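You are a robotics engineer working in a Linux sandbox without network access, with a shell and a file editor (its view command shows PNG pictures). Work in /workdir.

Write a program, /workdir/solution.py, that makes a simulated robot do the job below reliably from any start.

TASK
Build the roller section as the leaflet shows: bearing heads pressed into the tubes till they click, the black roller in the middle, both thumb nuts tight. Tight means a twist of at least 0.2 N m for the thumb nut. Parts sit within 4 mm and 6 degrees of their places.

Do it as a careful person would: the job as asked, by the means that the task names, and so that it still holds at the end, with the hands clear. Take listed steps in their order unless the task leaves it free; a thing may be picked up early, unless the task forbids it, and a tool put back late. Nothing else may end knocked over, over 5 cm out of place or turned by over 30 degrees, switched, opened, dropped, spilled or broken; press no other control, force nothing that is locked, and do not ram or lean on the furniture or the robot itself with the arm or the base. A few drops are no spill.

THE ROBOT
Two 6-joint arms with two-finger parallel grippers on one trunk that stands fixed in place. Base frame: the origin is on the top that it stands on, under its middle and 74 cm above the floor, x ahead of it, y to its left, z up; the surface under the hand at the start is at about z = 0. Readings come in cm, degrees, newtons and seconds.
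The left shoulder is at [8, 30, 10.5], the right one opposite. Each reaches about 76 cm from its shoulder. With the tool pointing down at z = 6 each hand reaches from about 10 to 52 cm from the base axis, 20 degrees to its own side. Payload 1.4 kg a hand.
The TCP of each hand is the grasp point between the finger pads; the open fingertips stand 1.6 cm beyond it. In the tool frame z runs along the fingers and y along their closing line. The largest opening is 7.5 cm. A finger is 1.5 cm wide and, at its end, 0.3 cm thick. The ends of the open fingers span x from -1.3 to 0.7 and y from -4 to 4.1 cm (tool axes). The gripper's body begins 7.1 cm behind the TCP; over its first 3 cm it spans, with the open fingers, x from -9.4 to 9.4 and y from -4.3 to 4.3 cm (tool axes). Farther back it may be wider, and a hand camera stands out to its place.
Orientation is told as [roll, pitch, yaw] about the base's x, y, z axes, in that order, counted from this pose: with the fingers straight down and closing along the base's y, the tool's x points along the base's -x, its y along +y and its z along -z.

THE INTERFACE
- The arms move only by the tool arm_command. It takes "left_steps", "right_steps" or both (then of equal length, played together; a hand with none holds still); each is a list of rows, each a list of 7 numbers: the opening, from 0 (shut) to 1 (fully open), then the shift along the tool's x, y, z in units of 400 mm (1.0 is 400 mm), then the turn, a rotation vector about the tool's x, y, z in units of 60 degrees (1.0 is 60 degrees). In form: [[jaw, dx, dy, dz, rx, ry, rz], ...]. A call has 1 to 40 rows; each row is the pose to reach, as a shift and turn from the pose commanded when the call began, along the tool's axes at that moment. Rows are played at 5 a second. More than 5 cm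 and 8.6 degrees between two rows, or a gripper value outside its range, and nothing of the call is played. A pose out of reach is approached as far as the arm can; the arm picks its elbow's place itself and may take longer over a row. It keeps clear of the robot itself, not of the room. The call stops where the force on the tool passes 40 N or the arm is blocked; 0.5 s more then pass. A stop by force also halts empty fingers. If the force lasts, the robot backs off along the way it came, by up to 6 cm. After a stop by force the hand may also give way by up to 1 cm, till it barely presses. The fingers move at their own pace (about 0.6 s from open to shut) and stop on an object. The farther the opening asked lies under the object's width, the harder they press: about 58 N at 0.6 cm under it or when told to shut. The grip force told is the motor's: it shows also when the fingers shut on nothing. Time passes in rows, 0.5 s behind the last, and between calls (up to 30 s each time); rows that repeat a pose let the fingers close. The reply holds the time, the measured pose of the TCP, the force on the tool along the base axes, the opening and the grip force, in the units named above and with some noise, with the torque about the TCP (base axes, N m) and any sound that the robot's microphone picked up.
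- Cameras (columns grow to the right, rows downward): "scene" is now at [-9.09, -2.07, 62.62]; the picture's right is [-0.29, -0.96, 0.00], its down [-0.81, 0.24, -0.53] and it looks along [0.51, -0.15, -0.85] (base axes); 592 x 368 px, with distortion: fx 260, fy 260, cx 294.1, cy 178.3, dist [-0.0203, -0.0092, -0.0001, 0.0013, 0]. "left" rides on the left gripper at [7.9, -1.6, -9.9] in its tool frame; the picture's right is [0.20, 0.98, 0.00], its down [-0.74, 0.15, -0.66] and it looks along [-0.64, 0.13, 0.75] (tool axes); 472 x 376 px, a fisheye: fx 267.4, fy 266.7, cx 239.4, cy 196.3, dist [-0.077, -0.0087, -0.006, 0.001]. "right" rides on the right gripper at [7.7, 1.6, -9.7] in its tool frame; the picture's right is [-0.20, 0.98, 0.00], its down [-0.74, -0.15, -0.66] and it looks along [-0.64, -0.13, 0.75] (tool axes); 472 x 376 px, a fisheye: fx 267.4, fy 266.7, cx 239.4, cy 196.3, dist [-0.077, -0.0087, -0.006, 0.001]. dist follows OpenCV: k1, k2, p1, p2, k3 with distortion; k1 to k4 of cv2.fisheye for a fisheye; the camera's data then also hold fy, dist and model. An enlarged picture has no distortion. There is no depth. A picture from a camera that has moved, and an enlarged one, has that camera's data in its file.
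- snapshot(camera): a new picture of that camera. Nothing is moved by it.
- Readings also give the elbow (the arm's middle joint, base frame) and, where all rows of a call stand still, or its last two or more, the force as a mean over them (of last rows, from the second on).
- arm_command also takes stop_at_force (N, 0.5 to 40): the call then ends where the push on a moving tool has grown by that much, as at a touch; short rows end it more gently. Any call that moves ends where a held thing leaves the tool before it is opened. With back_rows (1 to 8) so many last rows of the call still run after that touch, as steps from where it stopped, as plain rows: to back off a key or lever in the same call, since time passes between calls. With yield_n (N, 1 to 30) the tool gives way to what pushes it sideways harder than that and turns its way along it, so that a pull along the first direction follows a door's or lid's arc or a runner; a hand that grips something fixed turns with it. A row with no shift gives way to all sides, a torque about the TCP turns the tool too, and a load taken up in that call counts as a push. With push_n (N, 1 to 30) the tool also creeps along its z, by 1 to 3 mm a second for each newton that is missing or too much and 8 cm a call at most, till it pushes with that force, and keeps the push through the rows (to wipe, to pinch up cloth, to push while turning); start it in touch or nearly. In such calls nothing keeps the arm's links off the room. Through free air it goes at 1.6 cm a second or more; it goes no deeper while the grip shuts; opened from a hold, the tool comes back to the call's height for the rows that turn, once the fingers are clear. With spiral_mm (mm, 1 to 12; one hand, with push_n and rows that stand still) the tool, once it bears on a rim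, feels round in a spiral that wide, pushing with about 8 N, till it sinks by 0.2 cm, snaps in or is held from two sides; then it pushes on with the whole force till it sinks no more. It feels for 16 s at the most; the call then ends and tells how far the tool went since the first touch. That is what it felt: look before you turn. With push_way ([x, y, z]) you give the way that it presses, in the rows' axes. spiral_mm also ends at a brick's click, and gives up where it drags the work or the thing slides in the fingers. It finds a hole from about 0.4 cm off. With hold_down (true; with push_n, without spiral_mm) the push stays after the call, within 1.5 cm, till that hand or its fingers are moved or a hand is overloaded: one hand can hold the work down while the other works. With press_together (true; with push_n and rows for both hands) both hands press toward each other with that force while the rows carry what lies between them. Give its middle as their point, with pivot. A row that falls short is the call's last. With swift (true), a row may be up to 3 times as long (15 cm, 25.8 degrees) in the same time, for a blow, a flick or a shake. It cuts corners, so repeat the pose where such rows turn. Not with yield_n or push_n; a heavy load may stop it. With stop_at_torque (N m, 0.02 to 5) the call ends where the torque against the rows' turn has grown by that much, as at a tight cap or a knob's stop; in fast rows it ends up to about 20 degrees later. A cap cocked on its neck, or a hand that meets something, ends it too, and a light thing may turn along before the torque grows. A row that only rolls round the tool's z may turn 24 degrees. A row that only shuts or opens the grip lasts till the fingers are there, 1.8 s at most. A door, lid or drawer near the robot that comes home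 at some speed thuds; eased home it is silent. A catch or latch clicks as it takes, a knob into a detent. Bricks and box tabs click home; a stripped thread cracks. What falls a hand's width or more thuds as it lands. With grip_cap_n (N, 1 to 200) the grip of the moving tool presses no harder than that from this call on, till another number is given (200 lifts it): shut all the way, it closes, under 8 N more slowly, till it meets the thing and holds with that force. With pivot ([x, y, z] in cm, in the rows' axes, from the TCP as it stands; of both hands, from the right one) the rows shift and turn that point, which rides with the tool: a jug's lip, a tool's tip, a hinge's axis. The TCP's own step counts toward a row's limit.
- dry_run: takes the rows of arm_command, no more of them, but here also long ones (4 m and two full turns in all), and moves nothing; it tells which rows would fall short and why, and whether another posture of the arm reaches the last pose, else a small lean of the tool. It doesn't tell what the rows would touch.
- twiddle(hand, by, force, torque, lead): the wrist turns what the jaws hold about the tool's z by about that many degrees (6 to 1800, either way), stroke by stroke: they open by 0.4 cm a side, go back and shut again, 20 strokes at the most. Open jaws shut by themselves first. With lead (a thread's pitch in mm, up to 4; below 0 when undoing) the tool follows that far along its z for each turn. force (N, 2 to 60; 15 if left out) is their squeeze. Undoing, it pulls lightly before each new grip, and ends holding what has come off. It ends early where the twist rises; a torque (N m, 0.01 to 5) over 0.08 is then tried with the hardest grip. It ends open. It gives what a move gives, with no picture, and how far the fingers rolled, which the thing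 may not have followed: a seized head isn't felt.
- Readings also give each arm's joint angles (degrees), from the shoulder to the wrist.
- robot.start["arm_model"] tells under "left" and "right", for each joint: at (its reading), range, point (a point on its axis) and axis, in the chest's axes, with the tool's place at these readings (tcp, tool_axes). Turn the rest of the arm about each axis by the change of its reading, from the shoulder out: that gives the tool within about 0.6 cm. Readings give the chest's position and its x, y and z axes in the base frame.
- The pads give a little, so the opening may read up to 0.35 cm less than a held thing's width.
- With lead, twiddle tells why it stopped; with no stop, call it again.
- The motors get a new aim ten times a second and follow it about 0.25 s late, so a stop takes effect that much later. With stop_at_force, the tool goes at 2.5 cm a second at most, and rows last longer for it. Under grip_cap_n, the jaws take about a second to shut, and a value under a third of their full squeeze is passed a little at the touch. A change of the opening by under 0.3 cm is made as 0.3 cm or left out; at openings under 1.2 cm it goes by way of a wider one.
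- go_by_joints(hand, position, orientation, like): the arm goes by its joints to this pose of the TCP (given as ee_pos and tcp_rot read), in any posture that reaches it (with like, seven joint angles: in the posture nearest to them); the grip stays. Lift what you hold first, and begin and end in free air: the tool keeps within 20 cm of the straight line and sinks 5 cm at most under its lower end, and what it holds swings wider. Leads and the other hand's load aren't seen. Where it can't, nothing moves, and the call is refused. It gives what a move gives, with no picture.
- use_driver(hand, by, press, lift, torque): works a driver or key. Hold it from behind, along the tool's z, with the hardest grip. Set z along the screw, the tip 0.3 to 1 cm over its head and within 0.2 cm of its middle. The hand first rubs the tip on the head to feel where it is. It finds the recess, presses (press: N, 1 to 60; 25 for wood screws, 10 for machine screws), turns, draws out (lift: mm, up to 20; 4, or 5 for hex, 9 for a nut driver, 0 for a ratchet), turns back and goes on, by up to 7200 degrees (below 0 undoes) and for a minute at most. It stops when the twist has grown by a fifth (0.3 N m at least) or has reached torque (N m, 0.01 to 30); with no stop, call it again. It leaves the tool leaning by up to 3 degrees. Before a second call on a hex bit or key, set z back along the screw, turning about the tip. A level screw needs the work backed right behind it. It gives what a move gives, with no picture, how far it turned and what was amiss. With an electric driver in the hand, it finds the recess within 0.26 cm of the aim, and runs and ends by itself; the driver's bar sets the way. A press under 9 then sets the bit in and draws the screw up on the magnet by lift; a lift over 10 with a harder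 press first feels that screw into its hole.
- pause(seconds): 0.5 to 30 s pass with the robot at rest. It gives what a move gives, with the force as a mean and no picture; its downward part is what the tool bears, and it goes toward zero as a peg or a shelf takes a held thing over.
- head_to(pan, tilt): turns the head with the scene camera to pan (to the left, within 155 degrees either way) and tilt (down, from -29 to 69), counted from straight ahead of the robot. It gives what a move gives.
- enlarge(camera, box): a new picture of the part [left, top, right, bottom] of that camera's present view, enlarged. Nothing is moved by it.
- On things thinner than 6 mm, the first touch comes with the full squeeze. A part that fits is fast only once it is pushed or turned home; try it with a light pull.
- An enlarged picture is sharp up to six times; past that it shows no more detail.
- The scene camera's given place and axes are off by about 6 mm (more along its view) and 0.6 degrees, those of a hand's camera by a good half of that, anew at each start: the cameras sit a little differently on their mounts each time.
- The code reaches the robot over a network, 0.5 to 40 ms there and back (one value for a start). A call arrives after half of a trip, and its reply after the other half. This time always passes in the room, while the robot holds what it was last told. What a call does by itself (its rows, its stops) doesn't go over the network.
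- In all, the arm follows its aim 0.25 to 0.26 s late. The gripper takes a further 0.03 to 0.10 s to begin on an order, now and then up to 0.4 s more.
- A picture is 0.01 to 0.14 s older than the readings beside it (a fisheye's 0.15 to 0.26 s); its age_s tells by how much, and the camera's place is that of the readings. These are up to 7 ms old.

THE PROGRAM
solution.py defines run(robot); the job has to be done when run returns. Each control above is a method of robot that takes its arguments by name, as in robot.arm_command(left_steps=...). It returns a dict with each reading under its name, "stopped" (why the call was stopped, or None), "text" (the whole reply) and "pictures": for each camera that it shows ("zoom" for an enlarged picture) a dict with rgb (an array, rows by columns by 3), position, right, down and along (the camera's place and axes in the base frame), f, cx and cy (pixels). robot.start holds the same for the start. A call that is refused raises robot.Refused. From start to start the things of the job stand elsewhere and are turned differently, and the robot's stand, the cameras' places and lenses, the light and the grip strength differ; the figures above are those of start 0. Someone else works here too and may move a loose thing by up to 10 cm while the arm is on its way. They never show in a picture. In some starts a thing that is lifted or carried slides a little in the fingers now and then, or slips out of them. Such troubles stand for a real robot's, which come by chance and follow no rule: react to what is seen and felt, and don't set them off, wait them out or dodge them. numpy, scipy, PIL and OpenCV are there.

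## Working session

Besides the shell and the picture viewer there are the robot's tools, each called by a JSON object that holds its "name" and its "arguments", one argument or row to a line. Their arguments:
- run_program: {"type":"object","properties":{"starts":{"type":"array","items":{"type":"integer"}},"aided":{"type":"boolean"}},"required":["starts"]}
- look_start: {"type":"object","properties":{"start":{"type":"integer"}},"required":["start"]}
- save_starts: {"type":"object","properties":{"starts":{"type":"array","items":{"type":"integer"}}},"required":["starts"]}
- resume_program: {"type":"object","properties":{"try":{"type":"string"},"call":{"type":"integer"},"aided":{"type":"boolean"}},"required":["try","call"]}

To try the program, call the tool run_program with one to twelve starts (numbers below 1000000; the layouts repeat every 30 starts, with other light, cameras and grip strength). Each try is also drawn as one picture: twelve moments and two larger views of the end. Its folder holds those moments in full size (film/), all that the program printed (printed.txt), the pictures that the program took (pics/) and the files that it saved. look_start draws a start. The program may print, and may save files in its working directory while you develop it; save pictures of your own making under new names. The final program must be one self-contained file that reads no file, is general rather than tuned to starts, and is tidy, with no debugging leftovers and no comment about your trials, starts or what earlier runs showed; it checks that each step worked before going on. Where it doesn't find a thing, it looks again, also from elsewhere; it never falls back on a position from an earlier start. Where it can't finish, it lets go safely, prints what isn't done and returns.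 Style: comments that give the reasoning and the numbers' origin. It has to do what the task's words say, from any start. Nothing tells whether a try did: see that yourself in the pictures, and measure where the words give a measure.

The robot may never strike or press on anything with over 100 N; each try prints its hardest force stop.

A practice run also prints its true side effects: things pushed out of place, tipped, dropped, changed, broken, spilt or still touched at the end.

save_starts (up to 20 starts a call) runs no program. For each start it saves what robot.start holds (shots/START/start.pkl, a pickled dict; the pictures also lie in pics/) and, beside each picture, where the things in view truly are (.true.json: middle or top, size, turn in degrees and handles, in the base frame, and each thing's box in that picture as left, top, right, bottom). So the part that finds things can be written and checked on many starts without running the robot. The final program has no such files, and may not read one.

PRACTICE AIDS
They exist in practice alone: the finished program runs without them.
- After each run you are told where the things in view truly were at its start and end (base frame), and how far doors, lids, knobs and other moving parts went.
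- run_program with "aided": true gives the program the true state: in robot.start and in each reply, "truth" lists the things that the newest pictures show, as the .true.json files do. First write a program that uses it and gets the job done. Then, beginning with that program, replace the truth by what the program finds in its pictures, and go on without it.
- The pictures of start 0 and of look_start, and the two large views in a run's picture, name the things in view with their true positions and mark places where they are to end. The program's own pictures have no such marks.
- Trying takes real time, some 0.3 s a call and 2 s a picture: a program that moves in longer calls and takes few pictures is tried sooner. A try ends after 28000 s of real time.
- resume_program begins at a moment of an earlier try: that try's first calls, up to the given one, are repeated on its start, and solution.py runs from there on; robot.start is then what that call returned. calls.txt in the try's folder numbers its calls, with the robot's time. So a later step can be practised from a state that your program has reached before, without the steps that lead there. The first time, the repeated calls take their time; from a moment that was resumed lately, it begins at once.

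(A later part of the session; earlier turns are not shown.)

```bash
cd /workdir; show(){ awk -F'[][|]' -v a=$2 -v b=$3 '$2>=a && $2<=b' runs/$1/out.txt | grep -v "settle" | grep "$4" | cut -c1-190; }; show 034_start66 80 330 "steel\|SETB\|CHECK\|hover\|pick\|descent\|push\|plans" | head -120
```

```text
[80|136] CHECKPOINT calibrated
[80|136] plans [12.06 10.36 11.38 13.37 10.86]
[80|136] pick right bearing head [ 44.24 -26.84   3.1 ] 0.80 40.00 [-0.17  0.    2.73] [ 0.17  0.   -0.98]
[89|162] hover right bearing head 25.00 [16.   5.   1.4] [0. 0. 1.] [ 0.04  0.16 -0.99]
[97|182] pick left bearing head [15.91  4.86  2.  ] 1.48 17.56 [-0.77  0.    2.39] [ 0.77  0.   -0.64]
[107|212] hover left bearing head 17.75 [16.46  9.    2.43] [-0.97  0.    0.22] [ 0.51 -0.54 -0.67]
[115|232] pick right bearing head [16.17  8.98  2.62] 0.65 7.45 [-0.34  0.    1.81] [ 0.98  0.   -0.17]
[119|250] pick right bearing head [18.42  9.76  2.8 ] 4.55 8.07 [-0.94  0.    2.09] [ 0.94  0.   -0.34]
[125|261] pick right bearing head [18.3   9.59  2.65] 2.97 8.07 [-0.94  0.    2.09] [ 0.94  0.   -0.34]
[131|268] pick right bearing head [18.39  9.73  2.63] 3.44 8.07 [-0.94  0.    2.09] [ 0.94  0.   -0.34]
[142|284] pick left steel tube [33.08 14.19  3.7 ] 1.63 3.13 [0. 0. 3.] [-0.94  0.   -0.34]
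[146|299]   sight steel tube 0.82 0.97 149 [ 0.05 -0.11  0.09] 0.23 err[0.34 0.08 0.09] t90
[149|305]   took steel tube 4.96 5.00 [-0.05 -0.07 -0.07]
[152|309]   sight steel tube 0.81 0.85 141 [ 0.   -0.01  0.  ] 0.25 err[0.37 0.09 0.14] t89
[152|309] hover left steel tube 2.41 [52.  23.   6.5] [0. 0. 1.] [ 0.25 -0.91 -0.34]
[155|319]   sight steel tube 0.78 0.30 141 [-0.01 -0.01 -0.01] 0.23 err[0.18 0.16 0.08] t1
[159|327] hover right bearing head 7.31 [52.03 23.05 12.96] [0.   0.01 1.  ] [ 0.66  0.67 -0.34]
[162|334]   sight steel tube 0.94 1.00 38 [-0.05  0.05  0.02] 0.44 err[ 0.16  0.22 -0.02] t1
[171|347]   descent bearing head [0.07 0.07 0.22] [-0.6, -1.2, 2.2]
[173|351]   push 10 [52.05 23.18 13.26] [-0.6, -1.5, 0.4] 0
[176|355]   sight steel tube 0.87 1.00 37 [0.08 0.12 0.34] 1.64 err[0.31 0.26 0.37] t0
[183|364]   sight steel tube 0.85 1.00 38 [-0.05 -0.05  0.11] 0.95 err[0.16 0.08 0.12] t0
[191|375]   descent bearing head [0.04 0.08 0.02] [-0.6, 0.2, 1.2]
[193|378]   push 10 [52.02 23.04 13.15] [-0.3, -0.9, 1.2] 0
[196|383]   sight steel tube 0.88 1.00 73 [0.07 0.06 0.25] 1.78 err[0.29 0.2  0.28] t0
[205|397]   descent bearing head [ 0.1  -0.03  0.15] [3.2, 3.1, -0.2]
[206|398]   push 10 [51.69 23.02 12.74] [2.4, 1.9, 8.1] 0
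[207|398] SETBACK arm_command was refused: row 1 steps farther than a row can; nothing moved
[223|421]   sight steel tube 0.82 0.86 133 [-0.01  0.    0.01] 0.09 err[0.28 0.18 0.06] t90
[223|421] plans [ 8.93 12.06 10.36 11.38 13.35 10.86]
[223|421] hover left steel tube 9.21 [33.08 14.19  3.7 ] [-0.  1.  0.] [-0.01 -0.34 -0.94]
[226|433]   sight steel tube 0.81 0.86 144 [-0.01 -0.01  0.13] 3.31 err[0.25 0.13 0.09] t93
[231|443] pick left steel tube [33.11 14.21  3.75] 2.62 5.38 [0.  0.  4.5] [ 0.98  0.   -0.17]
[234|451]   sight steel tube 0.95 0.97 70 [-0.05  0.   -0.03] 0.11 err[0.26 0.12 0.02] t90
[237|456]   took steel tube 4.90 5.00 [ 0.05 -0.09  0.01]
[240|460]   sight steel tube 0.85 0.87 58 [-0.02 -0.01 -0.46] 5.45 err[0.24 0.13 0.06] t84
[240|460] hover left steel tube 3.85 [44.  -1.   6.5] [0. 0. 1.] [ 0.68 -0.68 -0.26]
[243|469]   sight steel tube 0.89 0.71 63 [-0.    0.04 -0.03] 0.51 err[ 0.23  0.2  -0.11] t1
[247|476] hover right bearing head 6.19 [44.02 -1.02 12.71] [-0.  0.  1.] [-0.    0.94 -0.34]
[250|483]   sight steel tube 0.88 0.64 34 [0.11 0.04 0.34] 0.26 err[0.28 0.27 0.05] t1
[259|494]   descent bearing head [0.06 1.1  1.31] [-0.3, -4.9, 7.1]
[262|502]   sight steel tube 0.52 0.75 62 [ 1.63  4.14 -0.47] 3.24 err[ 1.69  4.19 -0.74] t1
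[262|502] SETBACK the steel tube is not where it should be
[278|522]   sight steel tube 0.85 0.85 133 [-0.01  0.    0.  ] 0.09 err[0.27 0.18 0.05] t90
[278|522] plans [ 8.93 12.06 10.36 11.38 13.35 10.86]
[278|522] hover left steel tube 4.08 [44.  -1.   6.5] [0. 0. 1.] [ 0.68 -0.68 -0.27]
[281|535]   sight steel tube 0.88 0.67 63 [-0.    0.05  0.  ] 0.65 err[ 0.21  0.23 -0.15] t2
[286|543] hover right bearing head 5.45 [43.9  -0.99 12.74] [-0.  0.  1.] [ 0.01  0.85 -0.52]
[290|550]   sight steel tube 0.51 0.59 60 [0.41 0.51 0.3 ] 0.94 err[0.54 0.79 0.04] t1
[290|550] SETBACK the steel tube is not where it should be
[306|569]   sight steel tube 0.82 0.85 134 [-0.   -0.   -0.01] 0.14 err[0.28 0.18 0.04] t90
[306|569] plans [ 8.93 12.06 10.36 11.38 13.35 10.86]
[306|569] hover left steel tube 4.03 [44.  -1.   6.5] [0. 0. 1.] [ 0.68 -0.69 -0.26]
[309|582]   sight steel tube 0.90 0.69 63 [0.01 0.04 0.01] 0.48 err[ 0.27  0.3  -0.11] t1
[314|591] hover right bearing head 5.40 [44.02 -1.01 12.75] [-0.01  0.01  1.  ] [ 0.    0.85 -0.53]
[318|598]   sight steel tube 0.67 0.35 56 [0.23 0.22 0.43] 0.48 err[0.37 0.35 0.16] t1
[325|608]   descent bearing head [-0.09 -0.08  0.53] [1.6, -0.3, 1.6]
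[326|610]   push 10 [44.05 -1.16 13.08] [2.3, 0.4, 7.9] 0
[327|611]   push 18 [43.87 -1.21 12.57] [-0.7, -0.6, 18.2] 0
[328|612]   push 24 [43.71 -1.29 11.69] [-0.7, -2.0, 24.4] 1
```

```bash
cd /workdir; cp -r src tmp/src_034; wc -l src/*.py; cat mk.sh; cat dev/x0.py
```

```text
    23 src/p0_head.py
    82 src/p1_geo.py
   208 src/p2_shapes.py
   240 src/p3_vision.py
   108 src/p4_kin.py
   153 src/p5_find.py
    64 src/p5b_kinds.py
   362 src/p6_arm.py
   338 src/p7_cell.py
   362 src/p8_hands.py
   393 src/p9_job.py
  2333 total
#!/bin/bash
# mk.sh main.py [checkpoint.pkl] : development build
cd /workdir; cat src/p[0-9]*.py "$1" > solution.py
if [ -n "$2" ]; then python -c "
import base64,zlib,sys; print('RESUME=',base64.b64encode(zlib.compress(open('$2','rb').read())))" >> solution.py; fi
cat dev/dbg.py >> solution.py; python -m py_compile solution.py; wc -l solution.py
```

```bash
cd /workdir; cat src/p9*.py
```

```text
# ---------------------------------------------------------------- the job

ROLLER_HEIGHT = NOTCH_FLOOR + AXLE_RADIUS
GUIDE_TOP = WALL_TOP + 2 * GUIDE_HALF[0]
NUT_DROP = .6       # a nut slips this far over its stud's tip before the thread takes
# The leaflet's steps: each part with its seat in the frame. The roller farthest from the robot comes first.
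STEPS = ([(name, shapes[2], pose((x * NOTCH_PITCH, 0, ROLLER_HEIGHT), 90 * DEG * X)) for name, shapes, x in (
             ('the first steel roller', STEEL, 1), ('the black roller', BLACK, 0), ('the second steel roller', STEEL, -1))]
         + [(f'the {name} guide', GUIDE, pose(side * STUD * Y + (GUIDE_TOP - GUIDE_HALF[0]) * Z, 90 * DEG * Y))
            for name, side in (('first', 1), ('second', -1))]
         + [(f'the {name} thumb nut', NUT, pose(side * STUD + GUIDE_TOP * Z)) for name, side in (('first', 1), ('second', -1))])
PRESSING_HAND = Shape([rod(2.6, (0, 6)), rod(4, (6, 12)), rod(7, (12, 30))], pitch=9)    # room kept over a tube
STUD_ROOM = Shape([rod(.9, (WALL_TOP, STUD_TOP + .3), at=side * STUD[:2]) for side in (1, -1)], pitch=9)
# Between the walls a roller's flanges have 0.55 cm of play to each side, but its hubs, of radius 1.2, only 0.1.
FLANGES_CLEAR, HUBS_CLEAR = (WALL_TOP + radius + .3 - ROLLER_HEIGHT for radius in (TUBE_RADIUS + .1, 1.2))
# So one hub is dipped in well short of its wall and brought up against it; then the other one fits.
# Each stage is a shift along the axle, a height over the seat, and a tilt.
TILT_IN = np.array([(.45, HUBS_CLEAR, 0), (.45, 1.5, 4.5 * DEG), (-.5, 1.5, 4.5 * DEG), (-.5, .9, 0)])
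FINGERTIPS = Grasps([spin(Y, (180 - lean) * DEG) @ pose(-1.6 * Z) for lean in range(-30, 31, 10)], [0] * 7, [0] * 7)
# Where a part does not go in at once, places round the first aim are tried, as far apart as a bevel catches.
AROUND = pose(np.vstack([np.zeros((2, 3)), .2 * circle(4), .35 * circle(6)]))
# A nut has to meet the tip within about 0.12 cm (x is along the line of sight); its second touch is beside the hole.
NUT_SEARCH = np.vstack([0 * X, .45 * Y, np.outer((0, .14, -.14, .28, -.28), X), .18 * circle(4), .3 * circle(6)])
TIGHT = .4          # N m; twice what is asked, since friction blurs the twist that is felt by about 0.1
STROKE_STEP, STROKE_OPENING = 4 * DEG, 4.6


def heads_in(tube):
    return (STEEL if tube.shape in STEEL else BLACK).index(tube.shape)


def off_upright(weight):
    return lambda arm, q, tools: weight * angle(tools[:, :3, 2], -Z)


class Job(Hands):

    def __init__(self, robot):
        super().__init__(robot)
        self.done = 0

    # Putting a part into its seat, which is a pose in the frame of another thing, the base.

    def see_seat(self, arm, base, seat, points):
        """Where a hand's camera has a seat. One picture shows it and the held part, so the arm's errors drop out."""
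        around = carry(base.T @ seat, points[:, None] + 2.6 * circle(8)).reshape(-1, 3)
        fixed = base is self.frame
        view = self.close_up(arm, np.vstack([arm.held.skin(), around]) if arm.held else around, 6 if fixed else .8)
        if arm.held:
            self.check_grip(arm, view)
        # The frame's place is known well; a wide search could take a held guide's edges for those of a wall.
        sight = self.sight(view, base, spread(.1, .2), .62) if fixed else self.sight(view, base, spread(.4, 1))
        if not (sight.clear or fixed and sight.edges > .35):    # the frame's pale inner edges hardly show in flat light
            raise Setback(f'the {base.name} is not where it should be')
        return (sight.T if fixed else nearest_turn(sight.T, base.T)) @ seat

    def line_up(self, arm, base, seat, points, height):
        """Bring some points of the held part to a height over their places; returns the seat's pose."""
        for _ in range(3):
            T = self.see_seat(arm, base, seat, points)
            T = T if arm.held.shape is GUIDE else nearest_turn(T, arm.held.T)
            tool = shifted(T, height * Z) @ inverse(arm.grip)
            far = norm(gap(tool, arm.tool())[:3]) > .6
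            if far:
                arm.slide(shifted(tool, .2 * Z), .1)
            arm.settle(tool, carry(arm.grip, points))
            if not far:
                break
        return T

    def descents(self, arm, base, seats, points, above, below):
        """Lower the held part toward one seat after the other, and tell each time how high its points stay."""
        for seat in seats:
            T = self.line_up(arm, base, seat, points, above)
            yield self.press_on(arm, shifted(T, below * Z), T, points)
            arm.slide(shifted(T, (above + .4) * Z) @ inverse(arm.grip), .1)

    def press_on(self, arm, way, seat, points):
        """Lower the held part slowly through poses, and see how high some points of it stay over their seat."""
        arm.slide(way @ inverse(arm.grip), .06)
        if way[..., 2, 3].min() < seat[2, 3]:       # the joints' friction alone could hold it up by 0.4 cm
            arm.push(-4 * Z)
        self.check_grip(arm)
        note('  descent', arm.held.name, (carry(arm.held.T, points) - carry(seat, points)).ravel(), self.reply[arm.hand + '_contact_force'])
        return (carry(arm.held.T, points) - carry(seat, points))[:, 2]

    def insert(self, arm, seats, points, above, below):
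        """Lower the held part till it is down; on an edge it would stay more than 1 cm higher."""
        if not any(heights.max() < max(below, 0) + .6 for heights in self.descents(arm, self.frame, seats, points, above, below)):
            raise Setback(f'the {arm.held.name} does not go into its place')

    # Bearing heads.

    def head_goal(self, mouth, in_the_way):
        def wrist_load(arm, q, tools):      # the wrist is soft: a push should pass close by its joints
            return norm(arm.true.torques(q, Z, 30 * Z)[:, 3:])

        return Goal(mouth @ KINDS[HEAD].turns, [self.right], PLUG + .9, wrist_load, in_the_way)

    def plan_press(self, tube):
        """Where the left hand is to stand a tube, open end up, so that the right one can press a head into it."""
        upright = pose((TUBE_END + AXLE_TOP) * Z) @ FLIPS[1:] if heads_in(tube) else pose(TUBE_END * Z) @ FLIPS
        plans = []
        for spot in self.spots(4, (40, 32), 6):
            mouth = pose(spot + upright[0, :3, 3] + TUBE_END * Z)
            stand = Goal(shifted(upright, spot)[:, None] @ tube.kind.turns, [self.left], 2,
                         in_the_way=[Thing(PRESSING_HAND, mouth)])
            costs, poses = self.rate(self.left, tube, stand)
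            best = costs.argmin()
            if np.isfinite(costs[best]):
                q = self.left.true.backward(poses[best] @ tube.kind.grasps.poses[best])
                press = self.head_goal(mouth, [Thing(tube.shape, poses[best]), *self.left.limbs(q, 2 * TUBE_RADIUS + 1)])
                plans.append((costs[best] + self.rate(self.right, tube, press, KINDS[HEAD].grasps)[0].min(), stand, press))
        if not any(np.isfinite(plan[0]) for plan in plans):
            raise Setback('there is no room to press')
        note('plans', np.array([plan[0] for plan in plans]))
        return min(plans, key=lambda plan: plan[0] + self.setbacks * RANDOM.random())[1:]

    def press_head(self, tube):
        left, right = self.arms
        self.in_stock(HEAD)
        stand, press = self.plan_press(tube)
        self.fetch(tube, stand, pick=False)
        head = self.handiest(HEAD, press)
        self.fetch(head, press)
        self.fetch(tube, stand)
        self.fetch(head, press)         # it was put aside if the tube needed both hands
        self.lower(left, stand)
        left.busy = True
        left.push(-3 * Z, left.grip[:3, 3])
        end = FLIPS[int(tube.T[2, 2] < 0)] @ pose(TUBE_END * Z)
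        self.hover(right, self.head_goal(tube.T @ end, self.body(left)))
        # The plug's tapered end goes in freely; its last 0.4 cm need the push.
        if not any(height < .7 and self.click_home(right)
                   for height, in self.descents(right, tube, end @ AROUND[:6], -PLUG * Z[None], PLUG + .3, .2)):
            raise Setback('the bearing head does not click home')
        self.things.remove(head)
        tube.T = tube.T @ end @ pose(-TUBE_END * Z)
        tube.shape = (STEEL if tube.shape in STEEL else BLACK)[heads_in(tube) + 1]
        left.grip = inverse(left.tool()) @ tube.T
        self.let_go(right, tube)
        left.busy = False
        right.park()
        left.draw_off(2 * Z, .15)
        self.check_grip(left)
        checkpoint(self, 'pressed')

    def click_home(self, arm):
        """Push harder by steps till the click is heard, at about 22 N; the robot stops by itself at 40 N."""
        clicks = self.heard.count('snap')
        for force in (10, 18, 24, 29, 33, 37):
            stop = arm.push(-force * Z, arm.grip[:3, 3])
            note('  push', force, arm.held.T[:3, 3], self.reply[arm.hand + '_contact_force'], self.heard.count('snap') - clicks)
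            if self.heard.count('snap') > clicks or stop:
                break
        return self.heard.count('snap') > clicks

    # Each of the next three leaves a part in its seat, still held, and returns the arm.

    def lay_roller(self, shape, seat):
        roller = max(self.in_stock(*(STEEL if shape in STEEL else BLACK)[::-1]),
                     key=lambda tube: (heads_in(tube), bool(self.holder(tube)), -tube.T[0, 3]))
        while heads_in(roller) < 2:
            self.press_head(roller)
        goal = Goal((self.frame.T @ seat @ FLIPS)[:, None] @ roller.kind.turns, self.arms, FLANGES_CLEAR, off_upright(2),
                    [Thing(STUD_ROOM, self.frame.T)])
        arm = self.fetch(roller, goal)
        seat, ends = inverse(self.frame.T) @ self.hover(arm, goal), np.outer((-WALL_IN, WALL_IN), Z)
        self.line_up(arm, self.frame, seat, ends, FLANGES_CLEAR)
        for side, aim in zip((1, -1) * 3, AROUND @ seat):
            T = self.line_up(arm, self.frame, aim, ends, HUBS_CLEAR)
            axle = side * T[:3, 2]
            way = nudged(T, TILT_IN @ np.array([np.r_[axle, 0 * Z], np.r_[Z, 0 * Z], np.r_[0 * Z, np.cross(axle, Z)]]))
            # A hub on a wall stays 2.1 cm up. That is not pressed on: wedged aslant, the roller would lever a head out.
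            if self.press_on(arm, way, T, ends).max() < 1.45 and self.press_on(arm, shifted(T, -.3 * Z), T, ends).max() < .6:
                return arm
            arm.slide(shifted(T, (HUBS_CLEAR + .4) * Z) @ inverse(arm.grip), .1)
        raise Setback(f'the {roller.name} does not go into its place')

    def clear_wall(self, outward):
        """Push the rollers off a wall with shut fingertips; a hub that touches it would lie 0.1 cm under the guide."""
        for _, _, seat in STEPS[:3]:
            # The flange is touched midway between its rim and the hub's.
            flange = shifted(self.frame.T @ pose(seat[:3, 3] + 1.8 * Z), (TUBE_END + FLANGE) * outward)
            goal = Goal(shifted(flange, 1.6 * outward) @ ANY_TURN, self.arms, LIFT, off_upright(3))
            arm, costs, poses = min(((arm, *self.rate(arm, None, goal, FINGERTIPS)) for arm in self.arms),
                                    key=lambda plan: plan[1].min())
            if np.isinf(costs.min()):
                raise Setback('no hand can reach the end of a roller')
            tool = (poses @ FINGERTIPS.poses)[costs.argmin()]
            note('prod', arm.hand, costs.min(), tool[:3, 3], tool[:3, 2], tool[:3, 1] @ outward)
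            arm.opening = 0
            self.move(arm, shifted(tool, LIFT * Z))
            arm.slide(tool, .2)
            arm.settle(tool, within=.2, tries=3, upright=1)
            arm.slide(shifted(tool, -1.5 * outward), .1)
            arm.push(-4 * outward, 1.6 * Z)       # a roller slides at about 3 N, the loaded frame at about 12
            note('  prodded', gap(arm.tool(), tool)[:3], gap(arm.tool(), tool)[:3] @ outward, self.reply[arm.hand + '_contact_force'])
            arm.slide(shifted(tool, np.outer((0, LIFT), Z)), .2)

    def lay_guide(self, shape, seat):
        stud, outward = STUD * np.sign(seat[1, 3] * STUD[1]), np.sign(seat[1, 3]) * self.frame.T[:3, 1]
        self.in_stock(shape)
        if not any(arm.held for arm in self.arms):      # else it was done before the guide was taken up
            self.clear_wall(outward)

        def off_stud(arm, q, tools):        # held at the stud's hole, that hole is steered best
            return .3 * norm(tools[:, :2, 3] - carry(self.frame.T, stud[None])[0, :2])

        goal = Goal((self.frame.T @ seat @ FLIPS)[:, None] @ KINDS[shape].turns, self.arms, LIFT + .4, off_stud)
        arm = self.fetch(self.handiest(shape, goal), goal)
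        seat = inverse(self.frame.T) @ self.hover(arm, goal)
        hole, pin = carry(inverse(seat), np.array([stud, stud * (-1, 1, 1)]) + WALL_TOP * Z)
        self.insert(arm, AROUND @ seat, np.array([hole, hole, hole, pin]), STUD_TOP - WALL_TOP + .3, PIN_TOP - WALL_TOP + .5)
        # On its stud it can only swing; a degree is 0.13 cm at the pin.
        swings = pose(stud) @ spin(Z, np.array([0, 0, 1.5, -1.5, 3, -3]) * DEG) @ pose(-stud)
        self.insert(arm, swings @ seat, np.array([hole, pin]), PIN_TOP - WALL_TOP + .3, -.3)
        arm.push(4 * (outward - Z))     # the play of its holes takes it farther from the hubs
        return arm

    def lay_nut(self, shape, seat):
        """A picture tells where the stud is across the line of sight; along it, the nut feels for its small drop."""
        tip = self.frame.T @ shifted(seat, (STUD_TOP - GUIDE_TOP) * Z)
        goal = Goal(tip @ KINDS[shape].turns, self.arms, 1.6, off_upright(6))
        arm = self.fetch(self.handiest(shape, goal), goal)
        self.hover(arm, goal)
        nut = arm.held
        view = self.close_up(arm, np.vstack([nut.skin(), carry(tip, STUD_END.skin)]), .8)
        self.check_grip(arm, view)
        facing = spin(Z, np.arctan2(*(tip - view.T)[1::-1, 3]))
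        sight = fit(view, STUD_END, tip, spread((.01, .15, .01), .1, facing), [nut])
        note('stud', sight.edges, sight.count, (sight.T - tip)[:3, 3] @ facing[:3, :3], unit((tip - view.T)[:3, 3]))
        tip = sight.T if sight.edges > .4 else tip
        top = STUD_TOP - .25        # the arm's height is true to about that; a touch on the tip tells it better
        for offset in carry(facing, NUT_SEARCH):
            T = nearest_turn(shifted(tip, offset), nut.T)
            arm.slide(shifted(T, .55 * Z) @ inverse(arm.grip), .1)
            arm.settle(shifted(T, .35 * Z) @ inverse(arm.grip), arm.grip[None, :3, 3], within=.05)
            before = (nut.T - tip)[:3, 3] @ facing[:3, :3]
            self.press_on(arm, shifted(T, -(NUT_DROP + .3) * Z), T, nut.shape.ends)
            note('  touch', nut.T[2, 3], 'before', before, 'after', (nut.T - tip)[:3, 3] @ facing[:3, :3], true_error(nut))
            # Had it slid off beside the stud, it would be 1 cm off.
            if .6 * NUT_DROP < top - nut.T[2, 3] < 2 * NUT_DROP and norm((nut.T - tip)[:2, 3]) < .55:
                return arm
            top = max(top, nut.T[2, 3])
            arm.draw_off((STUD_TOP + .7 - nut.T[2, 3]) * Z, .1)
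        raise Setback('the thumb nut does not go over its stud')

    # Tightening.

    def plan_strokes(self, nut, T, arms):
        """The arm and the tool poses of the longest clockwise stroke about a nut's seat.

        The fingers stand beside the wrist's axis, so all joints take part. Far out, the hand has to lean.
        """
        plans = []
        for arm in arms:
            for lean in range(-30, 31, 5):
                # The fingertips stay 0.9 cm over the guide and reach the knurl all along the nut's way.
                hold = pose(1.25 * Z, (180 - lean) * DEG * Y) @ pose(-1.25 * Z)
                tools = T @ spin(-Z, np.arange(0, 4 * np.pi, STROKE_STEP)) @ hold
                q = arm.true.backward(tools)
                good = np.minimum(arm.true.slack(q), arm.true.slack(arm.true.backward(backed(tools, 3)))) > 4 * DEG
                good[1:] &= np.abs(np.diff(q, axis=0)).max(1) < 2 * STROKE_STEP
                good[good] = arm.room(q[good], self.surroundings(nut), STROKE_OPENING) > .3
                run = max(np.split(np.arange(len(good)), np.flatnonzero(~good)), key=len)[1:]
                merit = len(run) * STROKE_STEP - 3 * abs(lean) * DEG - .2 * arm.dislike(q[run]).max(initial=0)
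                plans.append((merit if len(run) > 8 else -np.inf, arm, tools[run]))
        merit, arm, tools = max(plans, key=lambda plan: plan[0])
        if np.isinf(merit):
            raise Setback('no hand can turn the thumb nut')
        note('strokes', arm.hand, len(tools) * STROKE_STEP / DEG, angle(tools[0, :3, 2], -Z) / DEG, T[:3, 3])
        return arm, tools

    def stroke(self, arm, path, drags):
        """Turn the held nut along a path till it is tight; `drags` gathers the twists felt while it runs free.

        The twist is the wrist's spring times its lag. On the guide it grows by only 0.013 N m a degree, so
        steps of 32 degrees, and of 8 once it grows, do not overshoot much.
        """
        at, twist = 0, TIGHT / 2
        while at < len(path) - 1 and twist < TIGHT:
            to = at + (2 if twist > TIGHT / 4 else 8)
            arm.follow(path[at:to + 1], force=-1.5 * Z)     # a light push lets the thread take
            felt = STIFFNESS[5] * (arm.aim[5] - arm.motors[5])
            at, twist = to, felt - np.median(drags)
            note('   twist', at, felt, twist, (arm.tool()[:3, 3] - arm.true.forward(path[min(at, len(path) - 1)])[:3, 3]))
            if twist < TIGHT / 4:
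                drags.append(felt)
        return min(at, len(path) - 1), twist >= TIGHT

    def tighten(self, nut, seat):
        """Screw a nut down, stroke by stroke, till two grips in a row find it tight."""
        arm, tools = self.plan_strokes(nut, self.frame.T @ seat, self.arms)
        self.free(arm)
        arm.opening = STROKE_OPENING
        self.move(arm, backed(tools[len(tools) // 2], 3))
        T = self.see_seat(arm, self.frame, seat, np.zeros((1, 3)))
        tools = self.plan_strokes(nut, T, [arm])[1]
        self.move(arm, backed(tools[0], 3))
        arm.slide(backed(tools[0], .3), .15)
        # The way back is a little higher, since a fast hand sags.
        path, way_back = arm.true.backward(tools), arm.true.backward(backed(tools, .3))
        drags, turned, tight = [STIFFNESS[5] * FRICTION[5] + .05] * 3, 0, 0
        while tight < 2:
            if turned > 2 * np.pi * 13:     # it needs 7 turns at most, at a pitch of 0.1 cm
                raise Setback('the thumb nut does not get tight')
            arm.settle(tools[0], within=.15, tries=2, upright=1)
            arm.jaws(0)
            if abs(arm.width() + PAD_GIVE - 2 * NUT_RADIUS) > .4:
                raise Setback('the fingers missed the thumb nut')
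            at, stopped = self.stroke(arm, path, drags)
            turned, tight = turned + at * STROKE_STEP, tight + 1 if stopped else 0
            note('  stroke', turned / DEG, tight, np.median(drags), true_error(nut, self.frame.T @ seat), true_error(self.frame))
            arm.relax()
            arm.jaws(STROKE_OPENING)
            arm.follow(np.vstack([arm.q(), way_back[at::-1]]), 1.6)
        arm.draw_off(-STAND_OFF * arm.tool()[:3, 2])
        nut.T = T
        if self.locate(self.close_up(arm, nut.skin(), 3), nut, spread(.3, 2)) and nut.T[2, 3] > T[2, 3] + .45:
            raise Setback('the thumb nut has jammed above the guide')

    # The whole.

    def seated(self, shape, seat):
        """The part that sits in a seat, if any; one that rests on an edge is 1.4 cm too high or more."""
        ends = carry(self.frame.T @ seat, shape.ends)
        return next((part for part in self.all_of(shape) if not self.holder(part)
                     and cdist(ends, carry(part.T, shape.ends)).min(1).max() < 1.2), None)

    def next_step(self):
        _, shape, seat = STEPS[self.done]
        part = self.seated(shape, seat)
        if not part:
            arm = {GUIDE: self.lay_guide, NUT: self.lay_nut}.get(shape, self.lay_roller)(shape, seat)
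            part = arm.held
            self.let_go(arm, part)
            if not (self.locate(self.close_up(arm, part.skin(), 2), part, spread(.3, 2)) and self.seated(shape, seat)):
                raise Setback(f'the {part.name} has not stayed in its place')
        if shape is NUT:
            checkpoint(self, 'nut on')
            self.tighten(part, seat)
        self.done += 1
        self.things.remove(part)
        self.frame.shape = Assembly([(FRAME, pose())] + [step[1:] for step in STEPS[:self.done]])
        checkpoint(self, f'done {self.done}')

    def build(self):
        """Each step, and each new try at one, begins with a fresh look at everything."""
        while self.done < len(STEPS) and self.setbacks < 10 and 'pop' not in self.heard:
            try:
                if self.setbacks:
                    self.withdraw()
                self.take_stock()
                for arm in self.arms:
                    if not arm.calibrated:
                        self.calibrate(arm)
                        checkpoint(self, 'calibrated')
                self.next_step()
                self.setbacks = 0
            except Setback as setback:
                print(f'{STEPS[self.done][0]}: {setback}')
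                note('SETBACK', setback)
                self.setbacks += 1

    def wind_up(self):
        """Put down what is held, and take the hands away."""
        for attempt in range(4):
            try:
                if attempt or self.setbacks:
                    self.withdraw()
                for arm in self.arms:
                    if arm.held and attempt > 1:        # no good place is in reach: set it down where it is
                        arm.draw_off(-(arm.held.skin()[:, 2].min() - BOARD_TOP / 2) * Z)
                        self.let_go(arm, arm.held)
                    self.free(arm)
                return self.survey()
            except Setback as setback:
                print(f'clearing up: {setback}')
        return None


def run(robot):
    job = Job(robot)
    job.build()
    view = job.wind_up()
    left = ['a bearing head that has popped out again'] * ('pop' in job.heard) + [step[0] for step in STEPS[job.done:]]
    if left:
        print('Not done:', ', '.join(left))
    elif view is None or np.isinf(job.drift(view, job.frame)):
        print('All steps were done, but the last look does not confirm the result.')
    else:
        print('The roller section is built.')
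```

```bash
cd /workdir; cat src/p6*.py
```

```text
# ---------------------------------------------------------------- driving an arm

# Each joint acts as a spring toward its aim; the force readings give the stiffness (N m per radian).
STIFFNESS = np.array([80, 80, 80, 10, 10, 10])
# How far a joint comes to rest behind its aim, unloaded and per N m that it bears, and how much that scatters.
FRICTION, LOAD_FRICTION = np.array([[.35, .1, .45, .45, .55, .6], [0, .27, .12, .5, .7, 0]]) * DEG
SCATTER = .13 * DEG
# How far a link trails its motor, and how far it sags per N m.
PLAY, SAG = np.array([[.17, .03, .01, .04, .06, .06], [0, .08, 0, .45, .55, 0]]) * DEG
HAND_WEIGHT, HAND_MIDDLE = 10, (-4.4, 0, -10)
# What is unknown about an arm, as standard deviations: the joints' zeros, the foot's place and tilt, and the
# camera's place and turn on its mount.
ARM_DOUBT = np.r_[np.array([.7, .7, .6, 3.5, 2, 3.5]) * DEG, 1.4, .6, .5, np.array([.3, 1.1, .01]) * DEG,
                  .35, .35, .7, np.full(3, .3 * DEG)]
BERTH = 4.5     # the robot's own guard keeps about this much farther from its feet and long links than they reach
DETOURS = np.array([(0, 0, z) for z in (3, 6, 9, 13, 20)] + [(x, 0, z) for x in (-6, 6) for z in (3, 8)])
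ROUND_FRAME = np.array([(x * (FRAME_END + 3), y * (WALL_OUT + 1), 12) for x in (-1, 1) for y in (-1, 1)])
JOINT_SETS = (np.arange(64)[:, None] >> np.arange(6)) % 2


class Cloud:
    """Balls as an obstacle."""

    def __init__(self, balls):
        self.balls = balls

    def bounds(self):
        return (self.balls[:, :3] - self.balls[:, 3:]).min(0), (self.balls[:, :3] + self.balls[:, 3:]).max(0)

    def distance(self, points):
        parts = np.array_split(points, 1 + len(points) // 5000)     # to spare memory
        return np.concatenate([(cdist(part, self.balls[:, :3]) - self.balls[:, 3]).min(1) for part in parts])


class Limb(Cloud):
    """A part of the other arm."""


class Arm:
    """One arm, driven by its true joint angles: its errors, friction and load are allowed for here."""

    def __init__(self, cell, hand):
        self.cell, self.hand = cell, hand
        self.side = 1 if hand == 'left' else -1
        self.read = Chain(cell.reply, hand)
        self.lens = Lens(cell.reply['pictures'][hand])
        self.set_errors(0 * ARM_DOUBT)
        self.motors = self.aim = self.read.backward(Chain.tool_reading(cell.reply, hand))
        self.aim_sure = False
        self.way = np.zeros(6)          # the side of its play on which each motor stands, -1 to 1
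        self.trim = np.zeros(6)         # the part of the load that is not accounted for, as an angle
        self.opening = OPEN
        self.calibrated = False
        self.shunned = []               # postures that it has failed to get to or to grasp in
        self.busy = False               # holding something for the other hand to work on
        self.held, self.held_width, self.grip = None, 0, np.eye(4)

    def set_errors(self, errors):
        self.errors, self.true = errors, copy.copy(self.read)
        self.true.foot = nudged(self.read.foot, errors[6:12])
        self.true.mount = self.read.mount @ pose(errors[12:15], errors[15:])
        self.true.limits = self.read.limits + errors[:6, None]

    def sense(self):
        motors = self.read.backward(Chain.tool_reading(self.cell.reply, self.hand))
        self.motors, self.way = motors, np.clip(self.way + (motors - self.motors) / PLAY, -1, 1)
        if self.held:
            self.held.T = self.tool() @ self.grip

    def load(self, q):
        """Joint torques that bear what the hand holds."""
        if self.held is None:
            return 0 * q
        return self.true.torques(q, carry(self.grip, self.held.shape.middle[None])[0], self.held.kind.weight * Z)

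    def burden(self, q):
        """Joint torques that bear the hand with its load; the robot itself allows for the hand alone."""
        return self.true.torques(q, HAND_MIDDLE, HAND_WEIGHT * Z) + self.load(q)

    def bend(self, q, way):
        """True joint angles less read ones."""
        return self.errors[:6] - way * PLAY - SAG * self.burden(q)

    def q(self):
        return self.motors + self.bend(self.motors + self.errors[:6], self.way)

    def tool(self):
        return self.true.forward(self.q())

    def camera(self):
        return self.tool() @ self.true.mount

    def width(self):
        return self.cell.reply[self.hand + '_grip_width']

    def has_lost(self):
        return self.width() < self.held_width - .5

    def balls(self):
        return self.true.balls(self.q(), self.width())

    def limbs(self, q, width):
        """The arm as the other one has to see it: the fingers, the palm, the wrist, and the long links."""
        parts = np.split(self.true.balls(q, width), np.cumsum([2 * len(FINGER), len(PALM) + len(self.true.stalk), 4]))
        return [Limb(part) for part in parts[:3]] + [Limb(parts[3] + (0, 0, 0, BERTH))]

    def dislike(self, q):
        """A cost of postures near the shunned ones, so that the next plan differs."""
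        return sum((8 * np.exp(-(norm((q - bad) * (1, 1, 1, 1, 1, .5)) / .6) ** 2) for bad in self.shunned), 0 * q[..., 0])

    def friction(self, q):
        return FRICTION + LOAD_FRICTION * np.abs(self.burden(q))

    def aims(self, path, force, point=0 * Z):
        """The aims under which the arm follows a finely sampled path, and the joints' ways along it.

        On the way, a point of the tool frame is to exert a force.
        """
        ways = [self.way]
        for step in np.diff(path, axis=0):
            ways.append(np.clip(ways[-1] + step / (.06 * DEG), -1, 1))
        ways = np.array(ways)
        pull = ways * self.friction(path) + self.trim + (self.load(path) + self.true.torques(path, point, force)) / STIFFNESS
        return path - self.bend(path, ways) + pull, ways

    def within_limits(self, aims):
        return np.clip(aims, *(self.read.limits + (.3 * DEG, -.3 * DEG)).T)

    def command(self, aims, swift=False):
        """Play one row for each aim; returns why the arm stopped early, if it did."""
        aims = self.within_limits(aims)
        for part in np.split(aims, range(40, len(aims), 40)):
            steps = inverse(self.read.forward(self.aim)) @ self.read.forward(part)
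            rows = np.c_[np.full(len(part), self.opening / OPEN), steps[:, :3, 3] / 40, rotvec(steps[:, :3, :3]) / (60 * DEG)]
            reply = self.cell.call('arm_command', swift=swift, **{self.hand + '_steps': rows.tolist()})
            self.aim = part[-1]
            stop = reply['stopped'] or ('fell short' if 'as far as the arm can' in reply['text'] else None)
            if stop:
                self.cell.recover_aims()
                self.shunned += [self.aim + self.errors[:6]] * (stop == 'fell short')
                return stop
        return None

    def recover_aim(self, reply):
        """Estimate the aim from readings at rest: the force read is the joints' pull toward their aims."""
        force = reply.get(self.hand + '_mean force', reply[self.hand + '_contact_force'])
        pull = self.read.torques(self.motors, 0 * Z, np.array(force), np.array(reply[self.hand + '_moment']))
        self.aim, self.aim_sure = self.motors - pull / STIFFNESS, False

    def renew_aim(self):
        """Make the aim exactly known again, by the one call that takes an absolute pose. Only in free air."""
        aim = self.within_limits(self.aim)
        T = self.read.forward(aim)
        like = np.insert((aim * self.read.signs + STRETCHED) / DEG, 2, 0)
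        turn = Rotation.from_matrix(T[:3, :3] * (-1, 1, -1)).as_euler('xyz', degrees=True)
        try:
            self.cell.call('go_by_joints', hand=self.hand, position=T[:3, 3].tolist(), orientation=turn.tolist(),
                           like=like.tolist())
            self.aim, self.aim_sure = aim, True
        except Setback:
            pass        # the estimate serves till the next chance

    def drive(self, aims, pace=1.):
        """Go through aims, easing in and out; pace 1 is 4.5 cm or 8 degrees a row."""
        aims = refined(np.vstack([self.aim, aims]))
        steps = gap(*(self.read.forward(part) for part in (aims[1:], aims[:-1])))
        effort = np.r_[0, np.cumsum(np.maximum(norm(steps[:, :3]) / 4.5, norm(steps[:, 3:]) / (8 * DEG)) + 1e-9)]
        count = int(np.ceil(effort[-1] / pace + 1.3))
        speeds = np.minimum(np.minimum(np.arange(1, count + 1) * .5, np.arange(count, 0, -1) * .37), 1)
        marks = np.r_[np.cumsum(speeds) / speeds.sum(), 1] * effort[-1]
        stop = self.command(np.stack([np.interp(marks, effort, column) for column in aims.T], 1), swift=pace > 1)
        if stop:
            raise Setback(f'the {self.hand} arm stopped: {stop}')

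    def follow(self, path, pace=1., force=0 * Z):
        """Go through true joint angles."""
        aims, ways = self.aims(refined(path), force)
        self.drive(aims, pace)
        self.way = np.where(np.abs(path - path[-1]).max(0) > 2 * DEG, ways[-1], self.way)
        self.sense()

    def line(self, goals):
        """True joint angles along straight lines through one or more tool poses."""
        stops, legs = [self.tool(), *goals.reshape(-1, 4, 4)], []
        for start, goal in zip(stops, stops[1:]):
            step = gap(goal, start)
            count = int(max(norm(step[:3]) / .5, norm(step[3:]) / (2 * DEG))) + 2
            legs.append(nudged(start, np.outer(np.linspace(0, 1, count), step)))
        return self.true.backward(np.vstack(legs))

    def slide(self, goals, pace=.3):
        path = self.line(goals)
        if self.true.slack(path).min() < -DEG:
            raise Setback(f'the {self.hand} arm does not reach')
        self.follow(path, pace)

    def draw_off(self, by, pace=.2):
        """Shift the hand straight, as far of the way as the arm reaches."""
        path = self.line(shifted(self.tool(), by))
        path = path[np.logical_and.accumulate(self.true.slack(path) > -DEG)]
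        if len(path) > 1:
            self.follow(path, pace)

    def settle(self, goal, points=np.zeros((1, 3)), within=.07, tries=6, upright=.4):
        """Bring some points of the tool frame to where the goal has them; returns the miss in cm.

        Each joint that moves adds its scatter, so as few as serve are moved. The others' aims are put in the
        middle of their friction, where they stay still. Height counts by the factor `upright`.
        """
        def miss(q):
            T = self.true.forward(q)
            apart = (carry(goal, points) - carry(T, points)) * (1, 1, upright) / np.sqrt(len(points))
            return np.r_[apart.ravel(), 3.5 * gap(goal, T)[3:]]

        urge = np.zeros(6)
        for attempt in range(tries + 1):
            q, before = self.q(), self.motors
            error = miss(q)
            note('   settle', norm(error), gap(goal, self.tool())[:3])
            if norm(error) < within or attempt == tries or not norm(error) < 4:
                return norm(error)
            effects = -slopes(miss, q) * JOINT_SETS[1:, None]
            steps = np.linalg.solve(np.swapaxes(effects, 1, 2) @ effects + np.eye(6), (error @ effects)[..., None])
            left = ((error - (effects @ steps)[..., 0]) ** 2).sum(1) + .6 * SCATTER ** 2 * (effects ** 2).sum((1, 2))
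            step = steps[left.argmin(), :, 0]
            way = np.sign(step)
            urge = np.where(urge * way > 0, urge, 0)
            step += np.abs(way) * (way - self.way) * PLAY
            pull = way * self.friction(q) + self.load(q) / STIFFNESS
            aim = before + step + pull + self.trim + urge - way * SCATTER
            stop = self.command(np.array([aim, aim]))
            if stop:
                raise Setback(f'the {self.hand} arm stopped: {stop}')
            moved = way * (self.motors - before) > .08 * DEG
            self.trim += moved * .4 * (aim - self.motors - pull - self.trim)
            urge = np.where(moved, urge / 2, urge + way * .17 * DEG)

    def jaws(self, opening):
        self.opening = float(np.clip(opening, 0, OPEN))
        self.command(np.array([self.aim] * 2))

    def relax(self):
        """Stop pushing, so that the hand stays where it is when its fingers open."""
        self.trim = 0 * self.trim
        with suppress(Setback):     # after a stop it no longer pushes either
            self.drive(self.motors[None], .5)

    def push(self, force, point=0 * Z):
        """Aim so that a point of the tool frame exerts a force where it is; returns why the arm stopped, if it did."""
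        aim = self.aims(self.q()[None], force, point)[0][0]
        return self.command(self.aim + np.outer((.35, .7, 1, 1), aim - self.aim))

    def room(self, q, obstacles, width=None, held=None, grip=None, far=3., top=True):
        """For each posture, the least distance from the arm and what it carries to the obstacles and the top."""
        if not len(q):
            return np.zeros(0)
        balls = self.true.balls(q, self.width() if width is None else width)[:, :-3]    # the shoulder stays put
        fingers, hand = 2 * len(FINGER), len(self.true.hand_balls(0))
        balls[:, fingers:, 3] += .4         # all but the fingers is known less well
        links = slice(hand + 4, balls.shape[1])
        if held is not None:
            skin = carry(self.true.forward(q) @ grip, held.skin[::1 + len(held.skin) // 150])
            balls = np.hstack([balls, np.dstack([skin, np.full(skin.shape[:2], .1)])])
        room = np.full(len(q), float(far))
        if top:
            some = balls[:, np.r_[:fingers:3, fingers:hand, links.stop:balls.shape[1]:3]]
            local = carry(inverse(self.true.frames(q)[1]), some[..., :3])
            to_upper_arm = norm(local - np.clip(local, -3, 22) * Z) - some[..., 3] - BERTH - 1
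            room = np.min([room, (balls[..., 2] - balls[..., 3]).min(1), to_upper_arm.min(1)], 0)
        for obstacle in obstacles:
            low, high = obstacle.bounds()
            radii = balls[..., 3].copy()
            radii[:, links] += BERTH * isinstance(obstacle, Limb)
            reach = radii[..., None] + far
            rows, columns = np.nonzero(((balls[..., :3] > low - reach) & (balls[..., :3] < high + reach)).all(-1))
            if len(rows):
                np.minimum.at(room, rows, obstacle.distance(balls[rows, columns, :3]) - radii[rows, columns])
        return room

    def route(self, goal, margin=2.):
        """A path to a posture that keeps a margin, or near its ends as much as they leave.

        Random postures are joined into a road map; only the legs of the shortest way are tested.
        """
        obstacles = self.cell.obstacles(self)
        load = (self.held.shape, self.grip) if self.held else (None, None)

        def room(q):
            return self.room(q, obstacles, None, *load, far=margin + .1)

        nodes = ends = np.array([self.q(), goal])
        tools, allowed, growth = self.true.forward(ends), room(ends) - .25, min(.09 * margin ** 2, .4)

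        def clear(q):
            away = norm(self.true.forward(q)[:, None, :3, 3] - tools[:, :3, 3])
            return room(q) > np.minimum((allowed + growth * np.maximum(away - 1, 0)).min(1), margin)

        def passable(a, b):
            fine = refined(nodes[[a, b]], 1.5 * DEG)
            return all(clear(part).all() for part in (fine[3::6], fine) if len(part))

        # The plain detours rise from the direct way, or swing the waist before or after the other joints.
        direct = self.true.forward(np.linspace(*ends, 5))
        direct[:, 2, 3] = np.linspace(*tools[:, 2, 3], 5)
        detours = shifted(direct, DETOURS[:, None])
        if self.held:
            corners = carry(self.cell.frame.T, ROUND_FRAME)
            detours = np.vstack([detours, shifted(direct, corners[:, None] - direct[:, :3, 3])])
        risen = self.true.backward(detours)
        swung = np.dstack([risen[:, ::-4, :1], risen[:, ::4, 1:]])
        tested = {}
        for scatter in (0, .1, .2, .3, .45, .6, .8, 1.1):
            # Random ones lift the hand more often than not: the shoulder and elbow turn back.
            noise = RANDOM.normal(size=(40, 6)) * (.4, .4, .4, .7, .6, .6) + (0, -.4, -.3, 0, 0, 0)
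            vias = ends[0] + RANDOM.beta(.3, .3, (40, 1)) * (ends[1] - ends[0]) + scatter * noise
            vias = vias if scatter else np.vstack([*risen, *swung])
            vias = np.clip(vias[np.isfinite(vias).all(1)], *(self.true.limits + (5 * DEG, -5 * DEG)).T)
            nodes = np.vstack([nodes, vias[clear(vias)]])
            costs = (cdist(nodes, nodes) + .4) ** 2     # long legs are seldom free, so short ones come first
            if self.held:
                costs *= 1 + np.mean([self.cell.hazard(self.held, self.true.forward(q)[..., :3, 3])
                                      for q in np.linspace(nodes, nodes[:, None], 7)], 0)
            for leg, free in tested.items():
                costs[leg] = costs[leg[::-1]] = costs[leg] if free else np.inf
            for _ in range(80):
                before, stops = dijkstra(costs, indices=1, return_predecessors=True)[1], [0]
                while before[stops[-1]] >= 0:
                    stops.append(before[stops[-1]])
                if stops[-1] != 1:
                    break
                for leg in zip(stops, stops[1:]):
                    if leg not in tested:
                        tested[leg] = passable(*leg)
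                    if not tested[leg]:
                        costs[leg] = costs[leg[::-1]] = np.inf
                        break
                else:
                    return nodes[stops]
        if margin < 1:
            self.shunned.append(goal)
            raise Setback(f'no free way for the {self.hand} arm')
        return self.route(goal, .6 * margin)

    def travel(self, goal, margin=2.):
        if not self.aim_sure:
            self.renew_aim()
        self.trim = 0 * self.trim
        self.follow(self.route(goal, margin), .7 if self.held else 1.)

    def park(self):
        """Swing out sideways, clear of the scene camera's view; a loaded hand stays over the top."""
        goal = np.array([(10 if self.held else 105) * self.side, 15, -5, 62, 0, 0]) * DEG
        if norm(self.q() - goal) > 10 * DEG:
            self.travel(goal, 3.)


def refined(path, step=.5 * DEG):
    """A path through joint angles with further points, so that no joint moves more than a step between two."""
    legs = [np.linspace(a, b, int(np.abs(b - a).max() / step) + 2)[1:] for a, b in zip(path, path[1:])]
    return np.vstack([path[:1], *legs])
```

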